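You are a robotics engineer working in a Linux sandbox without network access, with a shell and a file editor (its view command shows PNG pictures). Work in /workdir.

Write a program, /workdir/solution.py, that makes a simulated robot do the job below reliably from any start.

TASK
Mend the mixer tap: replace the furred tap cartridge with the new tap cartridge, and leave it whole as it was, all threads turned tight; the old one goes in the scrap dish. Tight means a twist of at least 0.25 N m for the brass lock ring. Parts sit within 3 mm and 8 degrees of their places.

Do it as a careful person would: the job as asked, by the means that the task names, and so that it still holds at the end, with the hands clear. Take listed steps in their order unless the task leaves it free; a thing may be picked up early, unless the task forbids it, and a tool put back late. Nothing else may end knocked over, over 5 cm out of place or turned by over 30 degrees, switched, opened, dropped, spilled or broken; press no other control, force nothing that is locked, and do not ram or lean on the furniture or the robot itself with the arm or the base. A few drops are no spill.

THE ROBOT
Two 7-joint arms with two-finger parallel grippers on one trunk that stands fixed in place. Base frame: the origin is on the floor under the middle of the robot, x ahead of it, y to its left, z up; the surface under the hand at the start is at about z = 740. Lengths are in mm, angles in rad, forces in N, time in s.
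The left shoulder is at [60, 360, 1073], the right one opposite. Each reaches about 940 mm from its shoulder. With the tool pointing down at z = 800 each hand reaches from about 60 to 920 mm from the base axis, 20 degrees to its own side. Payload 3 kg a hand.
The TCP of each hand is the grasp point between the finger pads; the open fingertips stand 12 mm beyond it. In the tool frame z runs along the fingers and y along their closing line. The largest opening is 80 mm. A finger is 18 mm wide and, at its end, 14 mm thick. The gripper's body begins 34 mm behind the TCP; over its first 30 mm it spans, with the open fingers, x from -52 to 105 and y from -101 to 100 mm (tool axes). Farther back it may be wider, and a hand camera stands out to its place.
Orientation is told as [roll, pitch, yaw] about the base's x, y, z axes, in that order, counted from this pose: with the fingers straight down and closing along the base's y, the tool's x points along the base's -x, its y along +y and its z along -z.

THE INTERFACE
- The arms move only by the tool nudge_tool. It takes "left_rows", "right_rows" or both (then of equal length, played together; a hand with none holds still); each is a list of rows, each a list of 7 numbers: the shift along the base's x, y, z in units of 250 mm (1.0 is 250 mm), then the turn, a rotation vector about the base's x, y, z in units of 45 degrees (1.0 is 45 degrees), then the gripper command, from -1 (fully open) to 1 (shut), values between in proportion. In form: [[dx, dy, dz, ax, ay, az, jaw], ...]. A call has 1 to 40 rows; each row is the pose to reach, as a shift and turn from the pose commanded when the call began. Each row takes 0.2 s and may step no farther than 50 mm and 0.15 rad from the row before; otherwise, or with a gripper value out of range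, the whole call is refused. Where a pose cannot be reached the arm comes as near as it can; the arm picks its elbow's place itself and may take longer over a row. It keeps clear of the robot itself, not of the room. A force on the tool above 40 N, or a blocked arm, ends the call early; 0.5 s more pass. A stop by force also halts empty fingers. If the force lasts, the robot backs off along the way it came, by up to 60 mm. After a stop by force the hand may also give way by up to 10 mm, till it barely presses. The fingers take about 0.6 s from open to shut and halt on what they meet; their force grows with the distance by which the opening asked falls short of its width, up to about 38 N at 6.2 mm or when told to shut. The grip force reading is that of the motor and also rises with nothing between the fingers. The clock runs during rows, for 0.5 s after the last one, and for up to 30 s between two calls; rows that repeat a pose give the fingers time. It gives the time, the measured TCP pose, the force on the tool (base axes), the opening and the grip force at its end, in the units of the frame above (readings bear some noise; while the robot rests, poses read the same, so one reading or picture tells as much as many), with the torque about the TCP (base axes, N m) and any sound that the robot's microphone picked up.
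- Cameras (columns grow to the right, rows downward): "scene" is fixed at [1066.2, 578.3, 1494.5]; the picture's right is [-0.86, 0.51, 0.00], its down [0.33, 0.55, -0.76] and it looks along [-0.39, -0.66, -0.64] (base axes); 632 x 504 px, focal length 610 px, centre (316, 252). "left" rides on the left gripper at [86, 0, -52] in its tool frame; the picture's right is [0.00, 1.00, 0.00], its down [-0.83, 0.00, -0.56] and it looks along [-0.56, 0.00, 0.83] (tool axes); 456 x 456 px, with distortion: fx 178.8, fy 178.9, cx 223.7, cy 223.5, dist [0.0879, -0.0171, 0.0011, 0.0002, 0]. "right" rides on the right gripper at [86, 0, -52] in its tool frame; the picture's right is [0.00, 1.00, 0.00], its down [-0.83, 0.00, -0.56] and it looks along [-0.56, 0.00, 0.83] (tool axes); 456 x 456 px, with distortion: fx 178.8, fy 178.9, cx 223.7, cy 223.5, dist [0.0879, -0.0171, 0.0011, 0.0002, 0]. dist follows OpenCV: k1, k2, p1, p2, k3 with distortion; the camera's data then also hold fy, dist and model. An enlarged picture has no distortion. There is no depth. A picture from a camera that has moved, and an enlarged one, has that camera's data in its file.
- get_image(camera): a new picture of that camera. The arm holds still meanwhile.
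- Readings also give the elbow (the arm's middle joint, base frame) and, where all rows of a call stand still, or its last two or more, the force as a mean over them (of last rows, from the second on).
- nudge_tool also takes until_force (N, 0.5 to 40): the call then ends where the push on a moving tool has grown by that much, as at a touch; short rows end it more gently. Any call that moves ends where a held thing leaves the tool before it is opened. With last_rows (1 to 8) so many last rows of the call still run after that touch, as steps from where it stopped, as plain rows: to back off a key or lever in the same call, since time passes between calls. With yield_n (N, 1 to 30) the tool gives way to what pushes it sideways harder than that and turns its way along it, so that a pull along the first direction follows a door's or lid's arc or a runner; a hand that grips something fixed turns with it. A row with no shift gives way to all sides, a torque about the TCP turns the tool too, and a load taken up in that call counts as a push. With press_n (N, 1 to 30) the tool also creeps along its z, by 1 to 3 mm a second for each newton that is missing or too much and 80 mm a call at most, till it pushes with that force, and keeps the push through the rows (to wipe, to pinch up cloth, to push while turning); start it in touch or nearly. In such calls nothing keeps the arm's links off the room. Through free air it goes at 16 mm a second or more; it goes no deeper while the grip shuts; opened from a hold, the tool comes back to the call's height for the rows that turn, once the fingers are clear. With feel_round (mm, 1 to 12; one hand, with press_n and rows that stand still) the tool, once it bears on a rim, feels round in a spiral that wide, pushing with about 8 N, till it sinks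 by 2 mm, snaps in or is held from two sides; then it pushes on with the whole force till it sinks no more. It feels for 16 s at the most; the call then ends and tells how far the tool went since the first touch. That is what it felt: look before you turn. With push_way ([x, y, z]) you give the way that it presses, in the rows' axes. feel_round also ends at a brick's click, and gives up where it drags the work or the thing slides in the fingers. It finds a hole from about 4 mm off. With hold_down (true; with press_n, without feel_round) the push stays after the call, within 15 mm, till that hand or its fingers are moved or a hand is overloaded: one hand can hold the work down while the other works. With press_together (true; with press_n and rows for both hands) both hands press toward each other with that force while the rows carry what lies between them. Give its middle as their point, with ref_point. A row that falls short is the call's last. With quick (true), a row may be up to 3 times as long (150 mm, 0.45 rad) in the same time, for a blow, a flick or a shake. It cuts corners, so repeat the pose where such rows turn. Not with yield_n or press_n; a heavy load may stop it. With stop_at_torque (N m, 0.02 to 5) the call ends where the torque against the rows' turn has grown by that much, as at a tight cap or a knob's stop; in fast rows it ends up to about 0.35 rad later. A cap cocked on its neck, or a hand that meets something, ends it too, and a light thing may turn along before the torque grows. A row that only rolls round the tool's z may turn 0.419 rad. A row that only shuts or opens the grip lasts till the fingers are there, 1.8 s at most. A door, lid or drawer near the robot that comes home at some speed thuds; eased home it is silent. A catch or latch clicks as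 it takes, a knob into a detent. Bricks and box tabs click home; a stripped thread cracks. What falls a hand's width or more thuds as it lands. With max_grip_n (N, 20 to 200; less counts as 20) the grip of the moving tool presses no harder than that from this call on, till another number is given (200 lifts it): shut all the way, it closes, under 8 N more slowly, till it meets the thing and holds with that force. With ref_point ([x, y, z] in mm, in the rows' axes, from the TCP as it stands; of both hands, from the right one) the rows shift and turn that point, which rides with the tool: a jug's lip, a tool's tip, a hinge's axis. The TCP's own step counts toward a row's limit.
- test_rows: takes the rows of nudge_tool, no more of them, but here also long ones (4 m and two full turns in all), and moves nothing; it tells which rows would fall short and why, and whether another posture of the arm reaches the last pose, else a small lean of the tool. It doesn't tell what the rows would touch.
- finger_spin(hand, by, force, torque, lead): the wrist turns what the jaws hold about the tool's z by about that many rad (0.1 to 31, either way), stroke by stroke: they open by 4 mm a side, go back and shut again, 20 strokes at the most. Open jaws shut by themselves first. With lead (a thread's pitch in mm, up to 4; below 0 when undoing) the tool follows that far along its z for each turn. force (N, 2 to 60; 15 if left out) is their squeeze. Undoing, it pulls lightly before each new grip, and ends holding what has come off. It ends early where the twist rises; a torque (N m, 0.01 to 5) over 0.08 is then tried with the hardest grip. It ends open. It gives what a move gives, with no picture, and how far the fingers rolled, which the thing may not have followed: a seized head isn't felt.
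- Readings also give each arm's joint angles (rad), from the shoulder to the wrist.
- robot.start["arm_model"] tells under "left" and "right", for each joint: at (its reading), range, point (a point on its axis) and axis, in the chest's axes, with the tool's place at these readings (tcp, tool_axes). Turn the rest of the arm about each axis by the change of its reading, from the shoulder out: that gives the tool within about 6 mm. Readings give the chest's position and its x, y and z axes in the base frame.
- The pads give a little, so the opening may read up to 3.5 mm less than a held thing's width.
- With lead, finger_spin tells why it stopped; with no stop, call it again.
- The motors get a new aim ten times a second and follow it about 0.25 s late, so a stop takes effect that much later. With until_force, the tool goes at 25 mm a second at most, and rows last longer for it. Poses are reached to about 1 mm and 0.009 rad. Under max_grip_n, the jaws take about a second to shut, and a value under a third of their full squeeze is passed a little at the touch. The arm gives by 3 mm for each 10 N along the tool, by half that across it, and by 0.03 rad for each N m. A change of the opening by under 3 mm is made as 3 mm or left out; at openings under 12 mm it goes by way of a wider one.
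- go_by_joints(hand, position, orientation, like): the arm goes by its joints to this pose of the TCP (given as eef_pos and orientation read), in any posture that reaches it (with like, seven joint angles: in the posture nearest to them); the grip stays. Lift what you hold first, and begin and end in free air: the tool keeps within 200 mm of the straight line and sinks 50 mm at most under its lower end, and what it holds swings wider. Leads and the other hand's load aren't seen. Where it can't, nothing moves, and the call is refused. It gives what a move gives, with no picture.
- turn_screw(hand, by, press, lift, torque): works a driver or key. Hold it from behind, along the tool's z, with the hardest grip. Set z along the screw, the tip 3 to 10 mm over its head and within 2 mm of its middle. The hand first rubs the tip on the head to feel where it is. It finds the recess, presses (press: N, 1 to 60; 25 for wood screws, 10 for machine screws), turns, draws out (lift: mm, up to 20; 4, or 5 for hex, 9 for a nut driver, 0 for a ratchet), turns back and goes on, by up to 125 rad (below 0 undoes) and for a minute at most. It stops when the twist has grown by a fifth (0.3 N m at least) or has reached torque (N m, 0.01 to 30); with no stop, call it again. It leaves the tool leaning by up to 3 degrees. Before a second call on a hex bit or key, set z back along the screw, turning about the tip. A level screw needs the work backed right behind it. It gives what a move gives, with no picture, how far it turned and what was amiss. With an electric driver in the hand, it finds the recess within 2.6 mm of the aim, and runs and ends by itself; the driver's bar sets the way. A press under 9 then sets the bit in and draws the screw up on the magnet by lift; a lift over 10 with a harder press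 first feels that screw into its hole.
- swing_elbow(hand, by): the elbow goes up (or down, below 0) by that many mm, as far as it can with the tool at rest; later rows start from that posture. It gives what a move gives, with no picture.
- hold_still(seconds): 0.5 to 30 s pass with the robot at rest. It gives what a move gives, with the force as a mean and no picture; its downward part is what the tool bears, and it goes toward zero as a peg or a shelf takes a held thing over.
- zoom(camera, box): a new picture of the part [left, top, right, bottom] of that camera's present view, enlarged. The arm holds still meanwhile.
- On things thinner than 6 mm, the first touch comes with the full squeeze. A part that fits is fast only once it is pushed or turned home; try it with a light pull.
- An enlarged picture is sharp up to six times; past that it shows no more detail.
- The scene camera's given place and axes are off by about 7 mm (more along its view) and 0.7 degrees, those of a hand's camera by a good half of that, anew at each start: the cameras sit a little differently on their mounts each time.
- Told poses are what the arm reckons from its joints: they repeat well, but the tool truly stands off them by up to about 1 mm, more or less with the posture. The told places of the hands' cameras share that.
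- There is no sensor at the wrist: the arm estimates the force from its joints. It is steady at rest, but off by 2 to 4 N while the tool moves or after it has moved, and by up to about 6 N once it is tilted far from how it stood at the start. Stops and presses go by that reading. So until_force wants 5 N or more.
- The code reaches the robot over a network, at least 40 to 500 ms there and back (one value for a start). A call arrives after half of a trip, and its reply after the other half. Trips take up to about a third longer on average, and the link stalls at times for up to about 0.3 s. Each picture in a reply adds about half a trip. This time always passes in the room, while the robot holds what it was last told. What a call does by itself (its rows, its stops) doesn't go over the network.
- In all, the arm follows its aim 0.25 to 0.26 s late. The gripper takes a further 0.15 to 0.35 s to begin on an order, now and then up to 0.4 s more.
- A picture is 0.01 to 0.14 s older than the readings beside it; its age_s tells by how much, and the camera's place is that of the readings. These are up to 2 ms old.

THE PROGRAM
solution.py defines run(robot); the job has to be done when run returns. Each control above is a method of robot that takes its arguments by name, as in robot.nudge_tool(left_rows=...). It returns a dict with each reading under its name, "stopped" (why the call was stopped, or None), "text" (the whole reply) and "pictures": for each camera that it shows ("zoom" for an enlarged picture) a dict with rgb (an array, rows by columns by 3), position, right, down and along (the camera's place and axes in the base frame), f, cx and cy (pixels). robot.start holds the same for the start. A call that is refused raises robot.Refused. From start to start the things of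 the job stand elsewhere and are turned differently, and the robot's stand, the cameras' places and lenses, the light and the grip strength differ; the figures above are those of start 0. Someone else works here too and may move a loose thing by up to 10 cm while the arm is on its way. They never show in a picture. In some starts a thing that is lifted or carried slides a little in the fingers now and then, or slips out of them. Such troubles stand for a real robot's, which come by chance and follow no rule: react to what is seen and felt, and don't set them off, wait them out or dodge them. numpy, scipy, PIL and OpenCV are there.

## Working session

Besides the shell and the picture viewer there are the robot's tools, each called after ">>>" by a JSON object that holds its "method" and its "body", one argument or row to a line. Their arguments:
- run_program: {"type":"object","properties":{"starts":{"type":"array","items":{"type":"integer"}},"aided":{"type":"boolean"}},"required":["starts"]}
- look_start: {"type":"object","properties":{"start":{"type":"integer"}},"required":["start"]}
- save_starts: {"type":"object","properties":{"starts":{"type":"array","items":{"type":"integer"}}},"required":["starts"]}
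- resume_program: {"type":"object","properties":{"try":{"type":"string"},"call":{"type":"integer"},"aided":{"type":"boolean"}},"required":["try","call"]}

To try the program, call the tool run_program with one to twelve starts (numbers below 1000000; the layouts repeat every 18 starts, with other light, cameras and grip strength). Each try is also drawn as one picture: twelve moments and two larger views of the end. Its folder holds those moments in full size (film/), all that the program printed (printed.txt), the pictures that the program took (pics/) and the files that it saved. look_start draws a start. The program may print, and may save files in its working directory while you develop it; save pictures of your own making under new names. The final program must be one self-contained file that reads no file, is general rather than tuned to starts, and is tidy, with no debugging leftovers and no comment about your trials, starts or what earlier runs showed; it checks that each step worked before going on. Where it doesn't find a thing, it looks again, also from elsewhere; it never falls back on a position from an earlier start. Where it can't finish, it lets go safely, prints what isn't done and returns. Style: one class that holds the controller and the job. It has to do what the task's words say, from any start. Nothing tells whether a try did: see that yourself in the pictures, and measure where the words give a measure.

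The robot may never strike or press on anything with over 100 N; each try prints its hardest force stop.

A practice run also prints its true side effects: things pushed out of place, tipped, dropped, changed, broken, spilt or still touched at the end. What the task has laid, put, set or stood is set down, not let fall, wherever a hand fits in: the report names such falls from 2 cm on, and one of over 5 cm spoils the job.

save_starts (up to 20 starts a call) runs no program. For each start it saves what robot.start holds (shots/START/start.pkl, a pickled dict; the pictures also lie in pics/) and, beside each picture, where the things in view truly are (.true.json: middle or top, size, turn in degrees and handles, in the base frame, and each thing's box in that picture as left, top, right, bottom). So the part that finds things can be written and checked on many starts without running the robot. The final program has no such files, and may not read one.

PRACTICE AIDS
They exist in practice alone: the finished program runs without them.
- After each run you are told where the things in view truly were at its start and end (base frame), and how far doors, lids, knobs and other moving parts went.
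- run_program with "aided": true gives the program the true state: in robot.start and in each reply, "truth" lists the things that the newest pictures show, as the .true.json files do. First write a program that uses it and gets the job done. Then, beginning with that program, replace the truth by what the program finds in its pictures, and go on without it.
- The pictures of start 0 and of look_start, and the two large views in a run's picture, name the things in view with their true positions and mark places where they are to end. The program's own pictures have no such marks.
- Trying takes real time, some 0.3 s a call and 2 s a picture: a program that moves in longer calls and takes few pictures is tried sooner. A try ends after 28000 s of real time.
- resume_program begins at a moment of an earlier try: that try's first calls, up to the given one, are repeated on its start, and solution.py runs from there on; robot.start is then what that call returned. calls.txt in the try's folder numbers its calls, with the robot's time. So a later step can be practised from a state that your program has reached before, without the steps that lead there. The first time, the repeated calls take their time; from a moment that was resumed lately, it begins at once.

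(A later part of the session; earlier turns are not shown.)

View /workdir/tmp/scenes0.png

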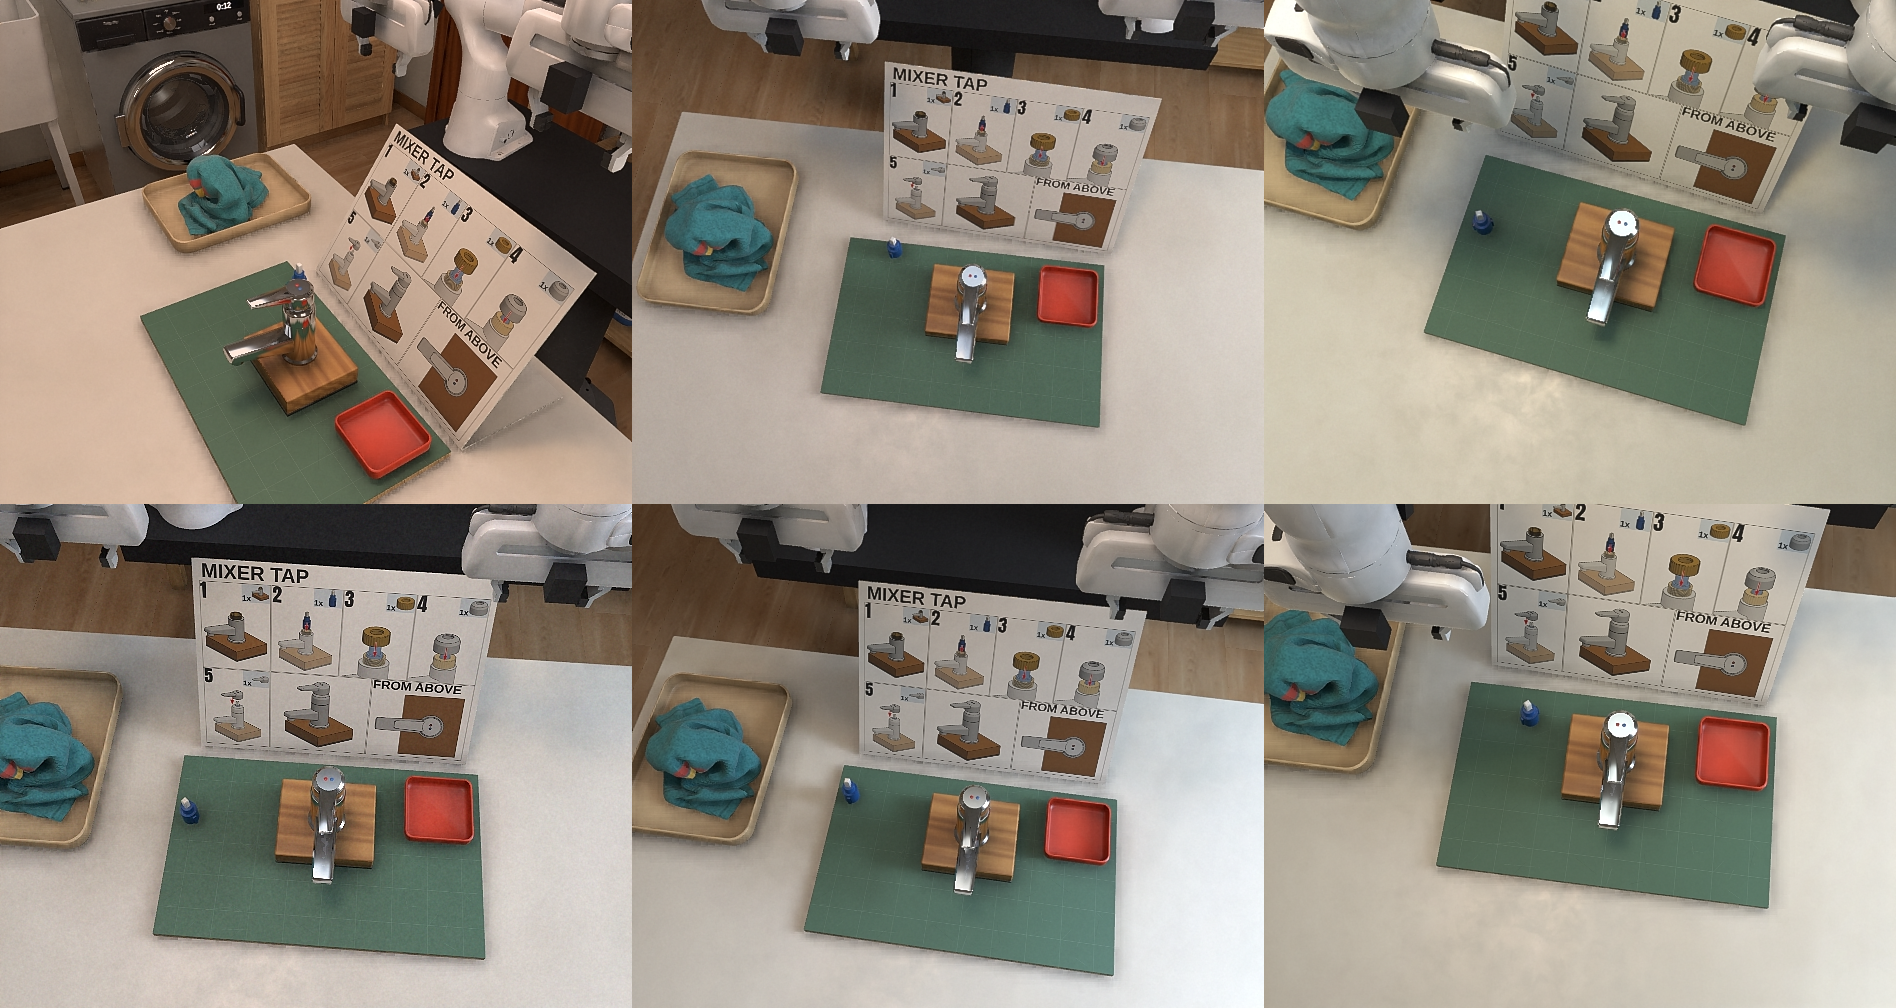

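View /workdir/tmp/scenes1.png

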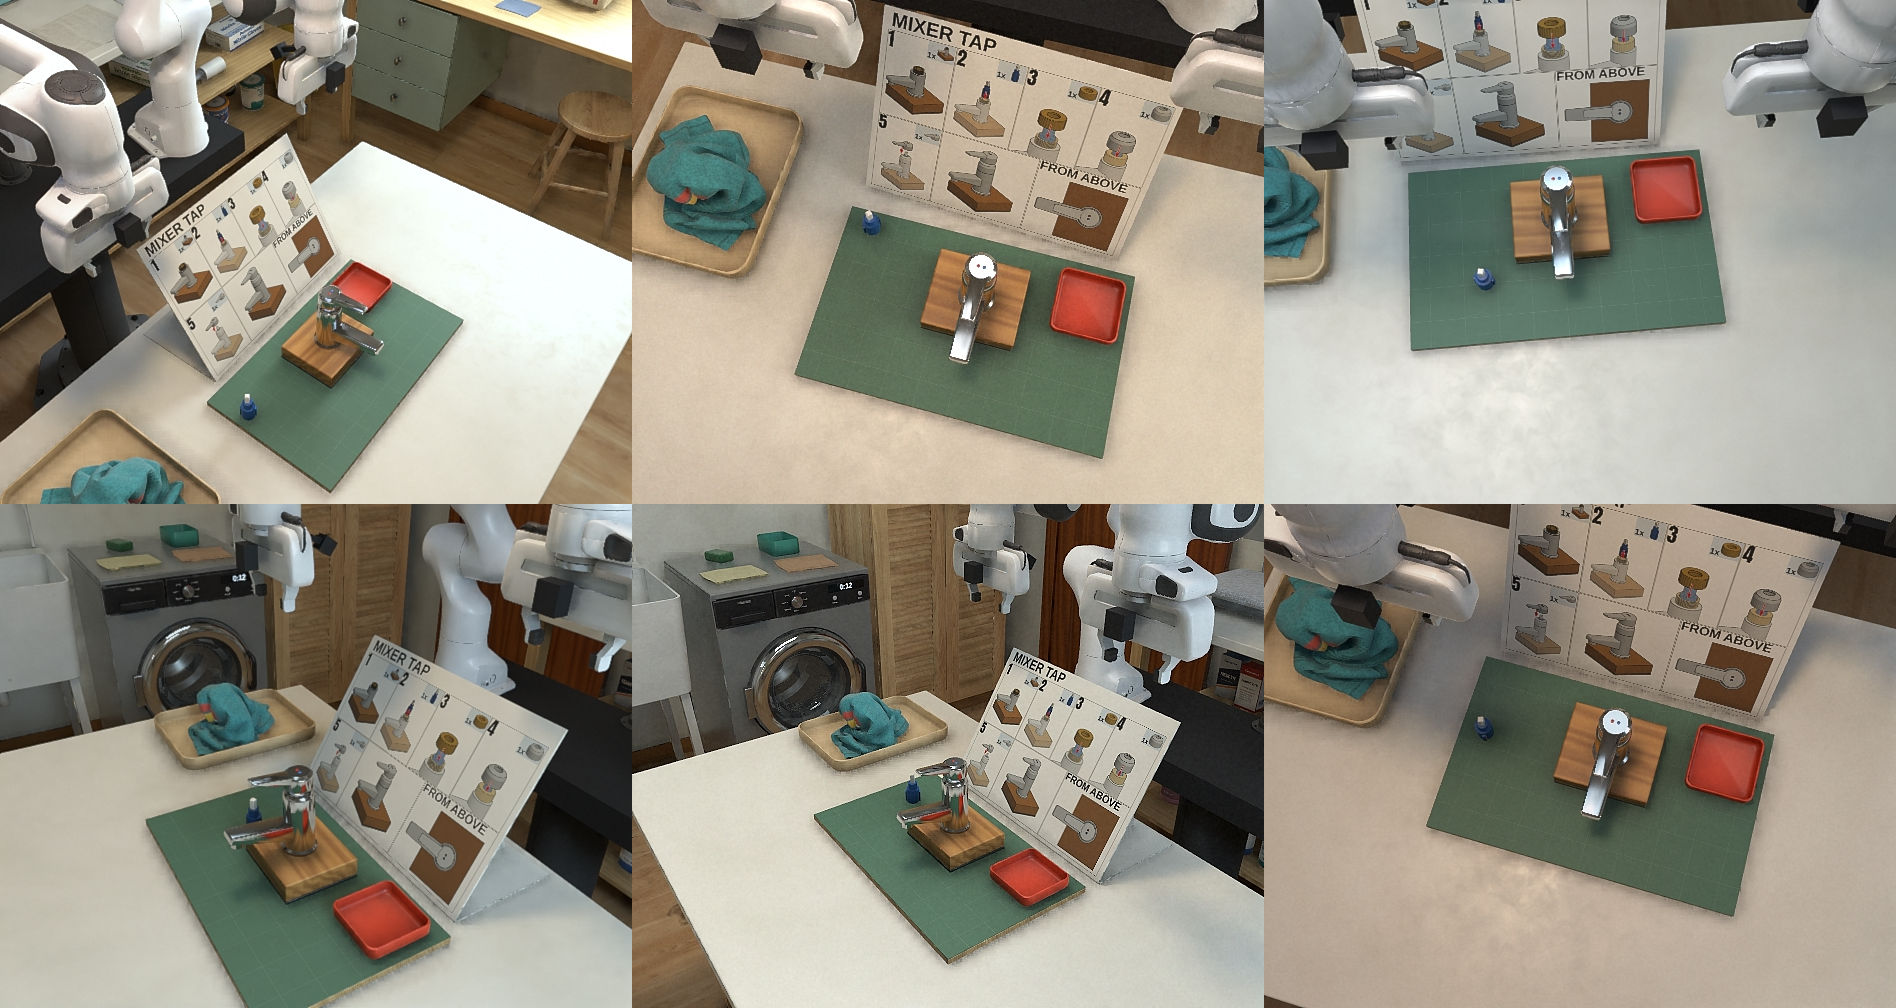

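View /workdir/tmp/scenes2.png

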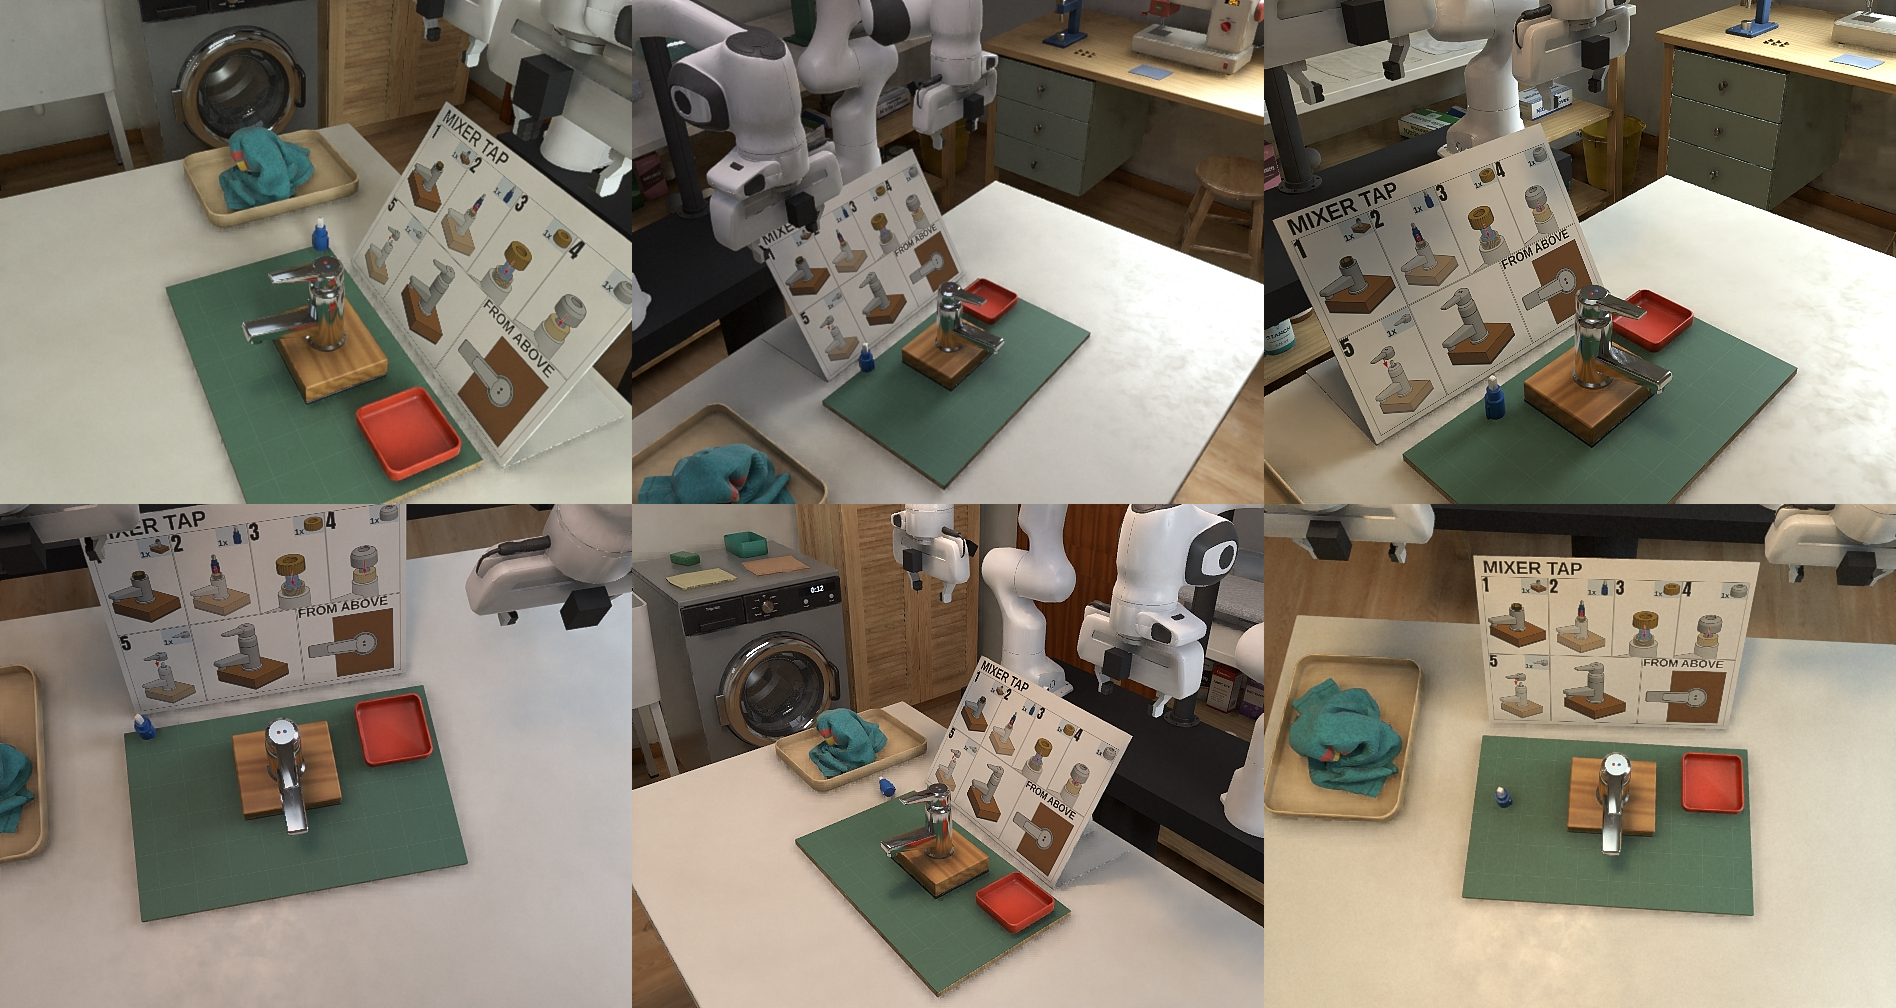

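```bash
cd /workdir; python3 -c "
import json,pickle
for i in range(18):
    d=pickle.load(open(f'shots/{i}/start.pkl','rb'))
    T={}
    for c in ['scene','left','right']:
        for t in json.load(open(f'shots/{i}/pics/000_{c}.true.json'))['things']: T[t['name']]=t
    print(i, 'L',d['left_eef_pos'],d['left_orientation'],'R',d['right_eef_pos'],d['right_orientation'],'cam',d['pictures']['scene']['position'], d['pictures']['scene']['f'],d['chest position'])
    for n,t in T.items():
        print('    ',n,t.get('centre',t.get('top')),t.get('size'),t.get('yaw'),t.get('foot_top_z'))
"
```

```text
0 L [547.3, 227.9, 1175.3] [0.0, 0.002, 0.0] R [477.2, -203.0, 1094.8] [0.0, 0.0, 0.0] cam [1066.2  578.3 1494.5] 609.7 [0.1, 0.1, 1072.9]
     new tap cartridge [690.0, -108.0, 783.0] [29.0, 25.0, 62.0] 7.0 [752.0, 814.0]
     chrome dome [774.0, 40.0, 877.0] [47.0, 47.0, 27.0] 90.0 [863.0, 890.0]
     tap lever [801.0, 40.0, 910.0] [43.0, 96.0, 32.0] 90.0 [894.0, 926.0]
     mixer scrap [739.0, 205.0, 756.0] [94.0, 94.0] 90.0 None
     mixer tap leaflet [548.0, 66.0, 873.0] [420.0, 193.0, 265.0] 87.0 [740.0, 1005.0]
     teal t-shirt [693.0, -428.0, 776.0] None None None
1 L [513.5, 251.5, 1165.0] [0.0, -0.002, 0.0] R [562.9, -205.8, 1137.0] [0.0, 0.0, -0.002] cam [1055.5   50.4 1761.3] 595.1 [-0.1, -0.1, 1073.0]
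     new tap cartridge [688.0, -104.0, 783.0] [29.0, 25.0, 62.0] 159.0 [752.0, 814.0]
     chrome dome [774.0, 40.0, 877.0] [47.0, 47.0, 27.0] 90.0 [863.0, 890.0]
     tap lever [801.0, 40.0, 910.0] [43.0, 96.0, 32.0] 90.0 [894.0, 926.0]
     mixer scrap [739.0, 205.0, 756.0] [94.0, 94.0] 90.0 None
     mixer tap leaflet [539.0, 77.0, 873.0] [420.0, 193.0, 265.0] 87.0 [740.0, 1005.0]
     teal t-shirt [693.0, -428.0, 776.0] None None None
2 L [537.7, 222.0, 1125.3] [0.0, 0.0, 0.0] R [631.7, -174.7, 1115.5] [0.0, 0.0, 0.002] cam [ 895.3   63.1 1722.4] 692.4 [-0.0, 0.2, 1073.1]
     new tap cartridge [629.0, -156.0, 783.0] [29.0, 25.0, 62.0] -60.0 [752.0, 814.0]
     chrome dome [624.0, 40.0, 877.0] [47.0, 47.0, 27.0] 90.0 [863.0, 890.0]
     tap lever [651.0, 40.0, 910.0] [43.0, 96.0, 32.0] 90.0 [894.0, 926.0]
     mixer scrap [589.0, 205.0, 756.0] [94.0, 94.0] 90.0 None
     scrap dish [589.0, 205.0, 763.0] [100.0, 100.0, 22.0] 90.0 [752.0, 774.0]
     mixer tap leaflet [390.0, 24.0, 873.0] [420.0, 193.0, 265.0] 88.0 [740.0, 1005.0]
     mixer tap body [652.0, 40.0, 813.0] [140.0, 175.0, 123.0] 90.0 [752.0, 875.0]
     tap mending board [659.0, 40.0, 746.0] [460.0, 280.0, 12.0] 90.0 [740.0, 752.0]
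     teal t-shirt [543.0, -428.0, 776.0] None None None
3 L [561.9, 169.5, 1106.8] [0.0, 0.0, 0.0] R [565.5, -370.8, 1129.2] [0.0, 0.0, 0.0] cam [1100.   -56.5 1720.2] 690.2 [0.0, 0.1, 1073.0]
     new tap cartridge [722.0, -263.0, 783.0] [29.0, 25.0, 62.0] -133.0 [752.0, 814.0]
     chrome dome [724.0, -60.0, 877.0] [47.0, 47.0, 27.0] 90.0 [863.0, 890.0]
     tap lever [751.0, -60.0, 910.0] [43.0, 96.0, 32.0] 90.0 [894.0, 926.0]
     mixer scrap [689.0, 105.0, 756.0] [94.0, 94.0] 90.0 None
     mixer tap leaflet [502.0, -57.0, 873.0] [420.0, 193.0, 265.0] 90.0 [740.0, 1005.0]
     scrap dish [689.0, 105.0, 763.0] [100.0, 100.0, 22.0] 90.0 [752.0, 774.0]
     teal t-shirt [643.0, -528.0, 776.0] None None None
     ironing tray [634.0, -525.0, 755.0] [300.0, 230.0, 30.0] 180.0 [740.0, 770.0]
     mixer tap body [751.0, -60.0, 813.0] [140.0, 175.0, 123.0] 90.0 [752.0, 875.0]
4 L [593.3, 219.5, 1174.5] [0.002, 0.002, -0.002] R [561.6, -213.8, 1166.5] [0.0, 0.002, 0.0] cam [1095.8   56.5 1716.5] 637.3 [0.1, -0.1, 1072.7]
     new tap cartridge [675.0, -164.0, 783.0] [29.0, 25.0, 62.0] 1.0 [752.0, 814.0]
     chrome dome [724.0, 40.0, 877.0] [47.0, 47.0, 27.0] 90.0 [863.0, 890.0]
     tap lever [751.0, 40.0, 910.0] [43.0, 96.0, 32.0] 90.0 [894.0, 926.0]
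     mixer scrap [689.0, 205.0, 756.0] [94.0, 94.0] 90.0 None
     mixer tap leaflet [494.0, 40.0, 873.0] [420.0, 193.0, 265.0] 90.0 [740.0, 1005.0]
     scrap dish [689.0, 205.0, 763.0] [100.0, 100.0, 22.0] 90.0 [752.0, 774.0]
5 L [463.8, 297.1, 1117.4] [0.0, 0.0, -0.002] R [661.0, -148.3, 1095.4] [0.0, 0.0, -0.001] cam [ 972.4   87.5 1720.1] 692.4 [0.1, -0.1, 1073.0]
     new tap cartridge [618.0, -42.0, 783.0] [29.0, 25.0, 62.0] 134.0 [752.0, 814.0]
     chrome dome [674.0, 90.0, 877.0] [47.0, 47.0, 27.0] 90.0 [863.0, 890.0]
     tap lever [701.0, 90.0, 910.0] [43.0, 96.0, 32.0] 90.0 [894.0, 926.0]
     mixer scrap [639.0, 255.0, 756.0] [94.0, 94.0] 90.0 None
     mixer tap leaflet [446.0, 98.0, 873.0] [420.0, 193.0, 265.0] 88.0 [740.0, 1005.0]
     mixer tap body [702.0, 90.0, 813.0] [140.0, 175.0, 123.0] 90.0 [752.0, 875.0]
     teal t-shirt [593.0, -378.0, 776.0] None None None
     scrap dish [639.0, 255.0, 763.0] [100.0, 100.0, 22.0] 90.0 [752.0, 774.0]
     ironing tray [584.0, -375.0, 755.0] [300.0, 230.0, 30.0] 180.0 [740.0, 770.0]
     tap mending board [709.0, 90.0, 746.0] [460.0, 280.0, 12.0] 90.0 [740.0, 752.0]
6 L [540.5, 306.0, 1096.2] [0.0, 0.0, 0.0] R [558.2, -219.4, 1098.9] [0.0, 0.002, 0.002] cam [1222.  -628.4 1830.8] 692.4 [0.1, 0.2, 1073.0]
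     new tap cartridge [748.0, -164.0, 783.0] [29.0, 25.0, 62.0] 36.0 [752.0, 814.0]
     chrome dome [774.0, 40.0, 877.0] [47.0, 47.0, 27.0] 90.0 [863.0, 890.0]
     tap lever [801.0, 40.0, 910.0] [43.0, 96.0, 32.0] 90.0 [894.0, 926.0]
     mixer scrap [739.0, 205.0, 756.0] [94.0, 94.0] 90.0 None
     mixer tap leaflet [548.0, 63.0, 873.0] [420.0, 193.0, 265.0] 91.0 [740.0, 1005.0]
     scrap dish [739.0, 205.0, 763.0] [100.0, 100.0, 22.0] 90.0 [752.0, 774.0]
     teal t-shirt [693.0, -428.0, 776.0] None None None
     ironing tray [684.0, -425.0, 755.0] [300.0, 230.0, 30.0] 180.0 [740.0, 770.0]
7 L [603.2, 327.5, 1165.1] [0.0, 0.0, 0.0] R [649.5, -165.0, 1171.6] [0.0, 0.0, -0.002] cam [1013.8  119.8 1740.6] 677.5 [0.1, 0.0, 1073.1]
     new tap cartridge [648.0, -97.0, 783.0] [29.0, 25.0, 62.0] -43.0 [752.0, 814.0]
     chrome dome [724.0, 90.0, 877.0] [47.0, 47.0, 27.0] 90.0 [863.0, 890.0]
     tap lever [751.0, 90.0, 910.0] [43.0, 96.0, 32.0] 90.0 [894.0, 926.0]
     mixer scrap [689.0, 255.0, 756.0] [94.0, 94.0] 90.0 None
     scrap dish [689.0, 255.0, 763.0] [100.0, 100.0, 22.0] 90.0 [752.0, 774.0]
     mixer tap leaflet [491.0, 83.0, 873.0] [420.0, 193.0, 265.0] 87.0 [740.0, 1005.0]
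     teal t-shirt [643.0, -378.0, 776.0] None None None
8 L [656.5, 208.6, 1106.9] [0.0, 0.0, 0.0] R [638.7, -275.7, 1088.4] [0.0, 0.001, 0.002] cam [ 994.1  -69.9 1738. ] 692.4 [-0.0, 0.0, 1073.0]
     new tap cartridge [708.0, -177.0, 783.0] [29.0, 25.0, 62.0] -102.0 [752.0, 814.0]
     chrome dome [624.0, -60.0, 877.0] [47.0, 47.0, 27.0] 90.0 [863.0, 890.0]
     tap lever [651.0, -60.0, 910.0] [43.0, 96.0, 32.0] 90.0 [894.0, 926.0]
     mixer scrap [589.0, 105.0, 756.0] [94.0, 94.0] 90.0 None
     scrap dish [589.0, 105.0, 763.0] [100.0, 100.0, 22.0] 90.0 [752.0, 774.0]
     mixer tap body [652.0, -60.0, 813.0] [140.0, 175.0, 123.0] 90.0 [752.0, 875.0]
     mixer tap leaflet [402.0, -99.0, 873.0] [420.0, 193.0, 265.0] 89.0 [740.0, 1005.0]
     tap mending board [659.0, -60.0, 746.0] [460.0, 280.0, 12.0] 90.0 [740.0, 752.0]
     teal t-shirt [543.0, -528.0, 776.0] None None None
     ironing tray [534.0, -525.0, 755.0] [300.0, 230.0, 30.0] 180.0 [740.0, 770.0]
9 L [467.7, 233.4, 1118.9] [0.0, 0.002, -0.002] R [652.9, -169.0, 1106.9] [0.0, 0.0, -0.002] cam [1056.1  663.1 1361.4] 605.4 [-0.1, 0.1, 1073.0]
     new tap cartridge [749.0, -71.0, 783.0] [29.0, 25.0, 62.0] -58.0 [752.0, 814.0]
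     chrome dome [724.0, 40.0, 877.0] [47.0, 47.0, 27.0] 90.0 [863.0, 890.0]
     tap lever [751.0, 40.0, 910.0] [43.0, 96.0, 32.0] 90.0 [894.0, 926.0]
     mixer scrap [689.0, 205.0, 756.0] [94.0, 94.0] 90.0 None
     mixer tap leaflet [501.0, 34.0, 873.0] [420.0, 193.0, 265.0] 91.0 [740.0, 1005.0]
     mixer tap body [752.0, 40.0, 813.0] [140.0, 175.0, 123.0] 90.0 [752.0, 875.0]
     teal t-shirt [643.0, -428.0, 776.0] None None None
     scrap dish [689.0, 205.0, 763.0] [100.0, 100.0, 22.0] 90.0 [752.0, 774.0]
     tap mending board [759.0, 40.0, 746.0] [460.0, 280.0, 12.0] 90.0 [740.0, 752.0]
     ironing tray [634.0, -425.0, 755.0] [300.0, 230.0, 30.0] 180.0 [740.0, 770.0]
10 L [593.4, 188.4, 1150.9] [0.002, 0.0, 0.0] R [471.6, -296.1, 1097.4] [0.0, 0.0, 0.0] cam [1313.3  788.6 1526.4] 692.4 [-0.0, 0.0, 1073.2]
     new tap cartridge [715.0, -218.0, 783.0] [29.0, 25.0, 62.0] -38.0 [752.0, 814.0]
     chrome dome [724.0, -60.0, 877.0] [47.0, 47.0, 27.0] 90.0 [863.0, 890.0]
     tap lever [751.0, -60.0, 910.0] [43.0, 96.0, 32.0] 90.0 [894.0, 926.0]
     mixer scrap [689.0, 105.0, 756.0] [94.0, 94.0] 90.0 None
     mixer tap leaflet [494.0, -42.0, 873.0] [420.0, 193.0, 265.0] 90.0 [740.0, 1005.0]
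     scrap dish [689.0, 105.0, 763.0] [100.0, 100.0, 22.0] 90.0 [752.0, 774.0]
     teal t-shirt [643.0, -528.0, 776.0] None None None
     ironing tray [634.0, -525.0, 755.0] [300.0, 230.0, 30.0] 180.0 [740.0, 770.0]
11 L [452.2, 318.6, 1109.4] [0.0, 0.002, -0.002] R [673.3, -164.6, 1099.0] [0.0, 0.0, -0.002] cam [ 948.3  121.  1742.3] 692.4 [0.1, -0.1, 1072.9]
     new tap cartridge [688.0, -101.0, 783.0] [29.0, 25.0, 62.0] 18.0 [752.0, 814.0]
     chrome dome [674.0, 90.0, 877.0] [47.0, 47.0, 27.0] 90.0 [863.0, 890.0]
     tap lever [701.0, 90.0, 910.0] [43.0, 96.0, 32.0] 90.0 [894.0, 926.0]
     mixer scrap [639.0, 255.0, 756.0] [94.0, 94.0] 90.0 None
     mixer tap leaflet [456.0, 86.0, 873.0] [420.0, 193.0, 265.0] 90.0 [740.0, 1005.0]
     teal t-shirt [593.0, -378.0, 776.0] None None None
     scrap dish [639.0, 255.0, 763.0] [100.0, 100.0, 22.0] 90.0 [752.0, 774.0]
     mixer tap body [702.0, 90.0, 813.0] [140.0, 175.0, 123.0] 90.0 [752.0, 875.0]
     ironing tray [584.0, -375.0, 755.0] [300.0, 230.0, 30.0] 180.0 [740.0, 770.0]
     tap mending board [709.0, 90.0, 746.0] [460.0, 280.0, 12.0] 90.0 [740.0, 752.0]
12 L [652.4, 144.4, 1164.2] [0.0, 0.0, 0.0] R [509.3, -229.3, 1097.6] [0.0, 0.0, 0.002] cam [1033.5  480.1 1440.7] 633.8 [0.0, 0.0, 1073.1]
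     new tap cartridge [683.0, -282.0, 783.0] [29.0, 25.0, 62.0] -44.0 [752.0, 814.0]
     chrome dome [774.0, -60.0, 877.0] [47.0, 47.0, 27.0] 90.0 [863.0, 890.0]
     tap lever [801.0, -60.0, 910.0] [43.0, 96.0, 32.0] 90.0 [894.0, 926.0]
     mixer scrap [739.0, 105.0, 756.0] [94.0, 94.0] 90.0 None
     mixer tap leaflet [554.0, -25.0, 873.0] [420.0, 193.0, 265.0] 90.0 [740.0, 1005.0]
     scrap dish [739.0, 105.0, 763.0] [100.0, 100.0, 22.0] 90.0 [752.0, 774.0]
     mixer tap body [802.0, -60.0, 813.0] [140.0, 175.0, 123.0] 90.0 [752.0, 875.0]
13 L [543.0, 167.6, 1111.1] [-0.002, 0.0, 0.002] R [580.4, -264.8, 1119.6] [0.002, 0.002, -0.002] cam [1272.2 -750.7 1680.8] 692.4 [-0.1, -0.0, 1072.8]
     new tap cartridge [575.0, -132.0, 783.0] [29.0, 25.0, 62.0] -152.0 [752.0, 814.0]
     chrome dome [674.0, -10.0, 877.0] [47.0, 47.0, 27.0] 90.0 [863.0, 890.0]
     tap lever [701.0, -10.0, 910.0] [43.0, 96.0, 32.0] 90.0 [894.0, 926.0]
     mixer scrap [639.0, 155.0, 756.0] [94.0, 94.0] 90.0 None
     mixer tap leaflet [440.0, 12.0, 873.0] [420.0, 193.0, 265.0] 91.0 [740.0, 1005.0]
     scrap dish [639.0, 155.0, 763.0] [100.0, 100.0, 22.0] 90.0 [752.0, 774.0]
     mixer tap body [701.0, -10.0, 813.0] [140.0, 175.0, 123.0] 90.0 [752.0, 875.0]
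     teal t-shirt [593.0, -478.0, 776.0] None None None
     ironing tray [584.0, -475.0, 755.0] [300.0, 230.0, 30.0] 180.0 [740.0, 770.0]
     tap mending board [709.0, -10.0, 746.0] [460.0, 280.0, 12.0] 90.0 [740.0, 752.0]
14 L [520.7, 126.0, 1071.9] [0.0, 0.0, 0.0] R [536.2, -214.6, 1178.9] [0.0, 0.0, -0.002] cam [1168.1 -555.6 1400.4] 692.4 [0.0, -0.0, 1073.0]
     new tap cartridge [653.0, -169.0, 783.0] [29.0, 25.0, 62.0] -85.0 [752.0, 814.0]
     chrome dome [724.0, -60.0, 877.0] [47.0, 47.0, 27.0] 90.0 [863.0, 890.0]
     tap lever [751.0, -60.0, 910.0] [43.0, 96.0, 32.0] 90.0 [894.0, 926.0]
     mixer scrap [689.0, 105.0, 756.0] [94.0, 94.0] 90.0 None
     mixer tap leaflet [492.0, -85.0, 873.0] [420.0, 193.0, 265.0] 87.0 [740.0, 1005.0]
     scrap dish [689.0, 105.0, 763.0] [100.0, 100.0, 22.0] 90.0 [752.0, 774.0]
     mixer tap body [751.0, -60.0, 813.0] [140.0, 175.0, 123.0] 90.0 [752.0, 875.0]
     tap mending board [759.0, -60.0, 746.0] [460.0, 280.0, 12.0] 90.0 [740.0, 752.0]
15 L [596.1, 291.8, 1079.0] [0.0, 0.0, 0.0] R [499.9, -208.1, 1160.0] [0.0, 0.002, 0.0] cam [ 947.2  -29.1 1729.7] 692.4 [-0.2, 0.1, 1072.9]
     new tap cartridge [524.0, -205.0, 783.0] [29.0, 25.0, 62.0] 44.0 [752.0, 814.0]
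     chrome dome [624.0, -10.0, 877.0] [47.0, 47.0, 27.0] 90.0 [863.0, 890.0]
     tap lever [651.0, -10.0, 910.0] [43.0, 96.0, 32.0] 90.0 [894.0, 926.0]
     mixer scrap [589.0, 155.0, 756.0] [94.0, 94.0] 90.0 None
     scrap dish [589.0, 155.0, 763.0] [100.0, 100.0, 22.0] 90.0 [752.0, 774.0]
     mixer tap leaflet [394.0, -10.0, 873.0] [420.0, 193.0, 265.0] 90.0 [740.0, 1005.0]
     mixer tap body [651.0, -10.0, 813.0] [140.0, 175.0, 123.0] 90.0 [752.0, 875.0]
16 L [469.0, 300.5, 1113.9] [0.002, 0.0, -0.003] R [480.2, -190.3, 1157.1] [0.0, 0.002, 0.0] cam [1256.3  877.8 1568.9] 692.4 [-0.1, -0.0, 1073.1]
     new tap cartridge [608.0, -194.0, 752.0] [29.0, 25.0, 62.0] 166.0 [738.0, 767.0]
     chrome dome [674.0, 90.0, 877.0] [47.0, 47.0, 27.0] 90.0 [863.0, 890.0]
     tap lever [701.0, 90.0, 910.0] [43.0, 96.0, 32.0] 90.0 [894.0, 926.0]
     mixer scrap [639.0, 255.0, 756.0] [94.0, 94.0] 90.0 None
     mixer tap leaflet [442.0, 52.0, 873.0] [420.0, 193.0, 265.0] 87.0 [740.0, 1005.0]
     scrap dish [639.0, 255.0, 763.0] [100.0, 100.0, 22.0] 90.0 [752.0, 774.0]
     teal t-shirt [593.0, -378.0, 776.0] None None None
     mixer tap body [702.0, 90.0, 813.0] [140.0, 175.0, 123.0] 90.0 [752.0, 875.0]
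17 L [550.2, 307.9, 1076.6] [0.0, 0.0, -0.001] R [611.6, -284.4, 1158.0] [0.0, 0.0, -0.002] cam [1097.6   13.9 1754.9] 626.9 [-0.1, 0.2, 1072.9]
     new tap cartridge [787.0, -139.0, 783.0] [29.0, 25.0, 62.0] 71.0 [752.0, 814.0]
     chrome dome [774.0, 40.0, 877.0] [47.0, 47.0, 27.0] 90.0 [863.0, 890.0]
     tap lever [801.0, 40.0, 910.0] [43.0, 96.0, 32.0] 90.0 [894.0, 926.0]
     mixer scrap [739.0, 205.0, 756.0] [94.0, 94.0] 90.0 None
     mixer tap leaflet [539.0, 25.0, 873.0] [420.0, 193.0, 265.0] 92.0 [740.0, 1005.0]
     scrap dish [739.0, 205.0, 763.0] [100.0, 100.0, 22.0] 90.0 [752.0, 774.0]
     teal t-shirt [693.0, -428.0, 776.0] None None None
     ironing tray [684.0, -425.0, 755.0] [300.0, 230.0, 30.0] 180.0 [740.0, 770.0]
```

```bash
cd /workdir; cat > lib.py <<'EOF'
import numpy as np, cv2, json
from scipy.spatial.transform import Rotation as Rot
R0=np.diag([-1.,1.,-1.])
def project(cam,P):
    P=np.atleast_2d(np.asarray(P,float))-np.asarray(cam['position'])
    x=P@np.asarray(cam['right']);y=P@np.asarray(cam['down']);z=P@np.asarray(cam['along'])
    x=x/z;y=y/z
    if 'dist' in cam and cam['dist'] is not None:
        k1,k2,p1,p2,k3=cam['dist'];r2=x*x+y*y;g=1+k1*r2+k2*r2*r2+k3*r2**3
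        x,y=x*g+2*p1*x*y+p2*(r2+2*x*x),y*g+p1*(r2+2*y*y)+2*p2*x*y
    return np.c_[cam['cx']+cam['f']*x,cam['cy']+cam.get('fy',cam['f'])*y]
class X:
    def __init__(s,robot):
        s.r=robot;s.last=robot.start;s.cmd={};s.jaw={'left':-1,'right':-1}
        for h in ('left','right'): s.cmd[h]=s.pose(h)
    def pose(s,h):
        return np.array(s.last[h+'_eef_pos'],float),Rot.from_euler('xyz',s.last[h+'_orientation']).as_matrix()
    def rep(s,h,tag=''):
        l=s.last
        print(tag,'t',l['time'],'pos',l[h+'_eef_pos'],'ori',l[h+'_orientation'],'F',l[h+'_ft_force'],'T',l[h+'_torque'],'w',l[h+'_gripper_width'],'g',l[h+'_grip_force'],'stop',l['stopped'], 'q',l[h+'_joint angles'])
        ex=[t for t in l['text'].split('\n') if not t.startswith(('left_','right_','chest','time'))]
        if ex: print('    ',ex)
    def move(s,h,p=None,R=None,jaw=None,step=40,astep=0.12,hold=0,**kw):
        p0,Q0=s.cmd[h]
        p=p0 if p is None else np.array(p,float);R=Q0 if R is None else R
        if jaw is not None: s.jaw[h]=jaw
        d=p-p0;w=Rot.from_matrix(R@Q0.T).as_rotvec()
        n=max(1,int(np.ceil(max(np.linalg.norm(d)/step,np.linalg.norm(w)/astep))))
        n=min(n,40-hold)
        rows=[[*(d*t/250),*(w*t/(np.pi/4)),s.jaw[h]] for t in list(np.arange(1,n+1)/n)+[1]*hold]
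        rows=[[float(v) for v in r] for r in rows]
        s.last=s.r.nudge_tool(**{h+'_rows':rows},**kw)
        s.cmd[h]=(p,R) if not s.last['stopped'] and not kw.get('press_n') else s.pose(h)
        s.rep(h,'move')
        return s.last
    def zoomat(s,camname,P,half):
        cam=s.r.get_image(camera=camname)['pictures'][camname] if camname not in s.last['pictures'] else s.last['pictures'][camname]
        u,v=project(cam,P)[0]
        H,W=cam['rgb'].shape[:2]
        u=min(max(u,half),W-half);v=min(max(v,half),H-half)
        return s.r.zoom(camera=camname,box=[int(u-half),int(v-half),int(u+half),int(v+half)])
    def truth(s,name,rep=None):
        t=(rep or s.last).get('truth')
        if isinstance(t,dict): t=t['things']
        for x in t:
            if x['name']==name: return x
def Rz(a): return Rot.from_euler('z',a).as_matrix()
def Ry(a): return Rot.from_euler('y',a).as_matrix()
def Rx(a): return Rot.from_euler('x',a).as_matrix()
def jw(w): return 1-2*w/80
EOF
cat > e1.py <<'EOF'
def run(robot):
    x=X(robot)
    print(robot.start.keys()); print(robot.start['truth'])
    D=np.array(x.truth('chrome dome')['centre']);C=np.array(x.truth('new tap cartridge')['centre'])
    for b in ([190,70,290,170],[260,70,360,170],[330,70,430,170],[400,70,500,170],[190,160,290,260],[270,160,370,260],[370,160,480,270]):
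        r=robot.zoom(camera='scene',box=b)
    print(r.keys(), r['text'], {k:(v if k!='rgb' else v.shape) for k,v in r['pictures']['zoom'].items()})
    x.zoomat('scene',D,55);x.zoomat('scene',C,40)
    x.move('right',[C[0]+20,C[1],1100])
    print(x.last['pictures'].keys())
    x.move('right',[C[0]+20,C[1],900])
    x.zoomat('right',C,40)
    x.move('right',[C[0]+20,C[1],850])
    x.zoomat('right',C,40)
    x.move('right',[C[0]+20,C[1],1050])
    x.move('right',[D[0]+20,D[1],1000])
    x.zoomat('right',D,80)
    x.move('right',[D[0]+20,D[1],960])
    x.zoomat('right',D,80)
EOF
cat lib.py e1.py > solution.py
```

```text
(no output)
```

>>> {"method": "run_program", "body": {
  "starts": [3],
  "aided": true
}}

```text
start 3: the program ran to its end; ended at 10 s after 23 calls; force stops 0; side effects: none; picture: runs/002_start3/film.png
truly, at the start (base frame, mm): new tap cartridge middle [722.0, -263.0, 783.0], turned -133.0 degrees; chrome dome middle [724.0, -60.0, 877.0], turned 90.0 degrees; tap lever middle [751.0, -60.0, 910.0], turned 90.0 degrees; mixer scrap top [689.0, 105.0, 756.0], turned 90.0 degrees; mixer tap leaflet middle [502.0, -57.0, 873.0], turned 90.0 degrees; scrap dish middle [689.0, 105.0, 763.0], turned 90.0 degrees; teal t-shirt middle [643.0, -528.0, 776.0], its own corners (two of the hem, then the upper outer ends) [[639.0, -449.0, 745.0], [647.0, -521.0, 745.0], [545.0, -577.0, 745.0], [720.0, -473.0, 745.0]], the middle of its top edge [620.0, -612.0, 749.0], 21% lying open; ironing tray middle [634.0, -525.0, 755.0], turned 180.0 degrees; mixer tap body middle [751.0, -60.0, 813.0], turned 90.0 degrees
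truly, at the end (base frame, mm): new tap cartridge middle [722.0, -263.0, 783.0], turned -133.0 degrees; chrome dome middle [724.0, -60.0, 877.0], turned 90.0 degrees; tap lever middle [751.0, -60.0, 910.0], turned 90.0 degrees; mixer scrap top [689.0, 105.0, 756.0], turned 90.0 degrees; mixer tap body middle [751.0, -60.0, 813.0], turned 90.0 degrees; tap mending board middle [759.0, -60.0, 746.0], turned 90.0 degrees; scrap dish middle [689.0, 105.0, 763.0], turned 90.0 degrees; mixer tap leaflet middle [502.0, -57.0, 873.0], turned 90.0 degrees
3.0, -457.0, 747.0], [694.0, -427.0, 748.0], [525.0, -576.0, 752.0], [599.0, -627.0, 746.0]], 'top_z': 855.0, 'own_corners': [[639.0, -449.0, 745.0], [647.0, -521.0, 745.0], [545.0, -577.0, 745.0], [720.0, -473.0, 745.0]], 'lies_open': 0.21, 'neck': [620.0, -612.0, 749.0]}, {'name': 'ironing tray', 'centre': [634.0, -525.0, 755.0], 'size': [300.0, 230.0, 30.0], 'yaw': 180.0, 'tilt': 0, 'foot_top_z': [740.0, 770.0]}, {'name': 'mixer tap body', 'centre': [751.0, -60.0, 813.0], 'size': [140.0, 175.0, 123.0], 'yaw': 90.0, 'tilt': 0, 'foot_top_z': [752.0, 875.0]}]
dict_keys(['stopped', 'text', '4.58 times; it has an f, cx and cy of its own', 'truth', 'pictures']) 4.58 times; it has an f, cx and cy of its own {'position': array([1100. ,  -56.5, 1720.2]), 'right': array([-0.0715,  0.9974,  0.    ]), 'down': array([ 0.8867,  0.0635, -0.458 ]), 'along': array([-0.4568, -0.0327, -0.889 ]), 'f': 3162.1, 'cx': -183.4, 'cy': 421.5, 'age_s': 0.119, 'rgb': (504, 632, 3)}
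move t 2.6 pos [741.7, -263.0, 1100.6] ori [-0.002, 0.002, -0.002] F [-0.2, -0.7, 0.3] T [0.05, 0.12, -0.11] w 80.0 g 0.0 stop None q [0.082, 0.44, 0.077, 1.386, -0.035, 1.319, 0.162]
     ["right joints allow a turn about the tool's z of: [1.92, -4.014]"]
dict_keys([])
move t 4.3 pos [741.8, -263.0, 900.3] ori [0.0, 0.0, 0.0] F [-0.3, -1.2, -1.4] T [0.05, 0.09, -0.05] w 80.0 g 0.0 stop None q [0.087, 0.616, 0.065, 1.634, -0.049, 0.895, 0.171]
     ["right joints allow a turn about the tool's z of: [2.269, -4.189]"]
move t 5.4 pos [742.3, -262.8, 850.1] ori [0.0, 0.0, 0.0] F [0.7, -0.8, -0.8] T [0.02, 0.05, -0.13] w 80.0 g 0.0 stop None q [0.091, 0.698, 0.059, 1.634, -0.054, 0.81, 0.175]
     ["right joints allow a turn about the tool's z of: [2.269, -4.189]"]
move t 7.2 pos [741.9, -263.3, 1049.9] ori [0.0, 0.0, 0.0] F [1.1, -0.2, -3.3] T [-0.07, 0.15, -0.11] w 80.0 g 0.1 stop None q [0.086, 0.456, 0.07, 1.489, -0.033, 1.197, 0.161]
     ["right joints allow a turn about the tool's z of: [2.094, -4.014]"]
move t 8.9 pos [744.1, -60.1, 999.3] ori [-0.004, 0.002, -0.002] F [-0.2, -0.6, -1.2] T [0.02, 0.08, 0.0] w 80.0 g 0.0 stop None q [0.335, 0.721, 0.119, 1.192, -0.086, 1.236, 0.456]
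     ["right joints allow a turn about the tool's z of: [1.745, -4.363]"]
move t 10.0 pos [744.2, -59.6, 959.9] ori [0.0, 0.0, 0.0] F [-0.1, -1.7, -2.3] T [0.07, 0.05, -0.07] w 80.0 g 0.1 stop None q [0.333, 0.749, 0.117, 1.246, -0.087, 1.152, 0.456]
     ["right joints allow a turn about the tool's z of: [1.745, -4.363]"]
```

```bash
cd /workdir; ls runs/002_start3 runs/002_start3/*/; cat runs/002_start3/calls.txt; cat > mont.py <<'EOF'
import sys
from PIL import Image, ImageDraw
def mont(files,out,cols=3,size=None):
    ims=[Image.open(f).convert('RGB') for f in files]
    if size: ims=[im.resize((int(im.width*size/im.height),size),Image.LANCZOS) for im in ims]
    w=max(i.width for i in ims);h=max(i.height for i in ims)
    rows=(len(ims)+cols-1)//cols
    W=Image.new('RGB',(w*min(cols,len(ims)),h*rows))
    for k,im in enumerate(ims):
        ImageDraw.Draw(im).text((2,2),'/'.join(files[k].split('/')[-3::2]),fill=(255,255,0))
        W.paste(im,(w*(k%cols),h*(k//cols)))
    W.save(out)
if __name__=='__main__':
    a=sys.argv[1:]
    size=None
    if a[0].startswith('-s'): size=int(a[0][2:]);a=a[1:]
    mont(a[2:],a[0],int(a[1]),size)
EOF
```

```text
runs/002_start3:
calls.txt
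film
film.png
pics
printed.txt
solution.py

runs/002_start3/film/:
00_0s.png
01_0s.png
02_0s.png
03_5s.png
04_5s.png
05_5s.png
06_5s.png
07_5s.png
08_5s.png
09_10s.png
10_10s.png
11_10s.png

runs/002_start3/pics/:
000_left.json
000_left.png
000_right.json
000_right.png
000_scene.json
000_scene.png
001_zoom.json
001_zoom.png
002_zoom.json
002_zoom.png
003_zoom.json
003_zoom.png
004_zoom.json
004_zoom.png
005_zoom.json
005_zoom.png
006_zoom.json
006_zoom.png
007_zoom.json
007_zoom.png
008_zoom.json
008_zoom.png
009_zoom.json
009_zoom.png
012_right.json
012_right.png
013_zoom.json
013_zoom.png
016_right.json
016_right.png
017_zoom.json
017_zoom.png
020_right.json
020_right.png
021_zoom.json
021_zoom.png
023_right.json
023_right.png
024_zoom.json
024_zoom.png
1 0.1 s zoom
2 0.2 s zoom
3 0.2 s zoom
4 0.3 s zoom
5 0.4 s zoom
6 0.5 s zoom
7 0.6 s zoom
8 0.7 s zoom
9 0.8 s zoom
10 2.6 s nudge_tool
11 4.3 s nudge_tool
12 4.4 s get_image
13 4.5 s zoom
14 5.4 s nudge_tool
15 5.5 s get_image
16 5.6 s zoom
17 7.2 s nudge_tool
18 8.9 s nudge_tool
19 9.0 s get_image
20 9.1 s zoom
21 10.0 s nudge_tool
22 10.1 s get_image
23 10.2 s zoom
```

```bash
cd /workdir; P=runs/002_start3/pics; python3 mont.py tmp/a.png 3 $P/00[1-9]_zoom.png; python3 mont.py tmp/b.png 4 $P/0[12]*.png
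```

```text
(no output)
```

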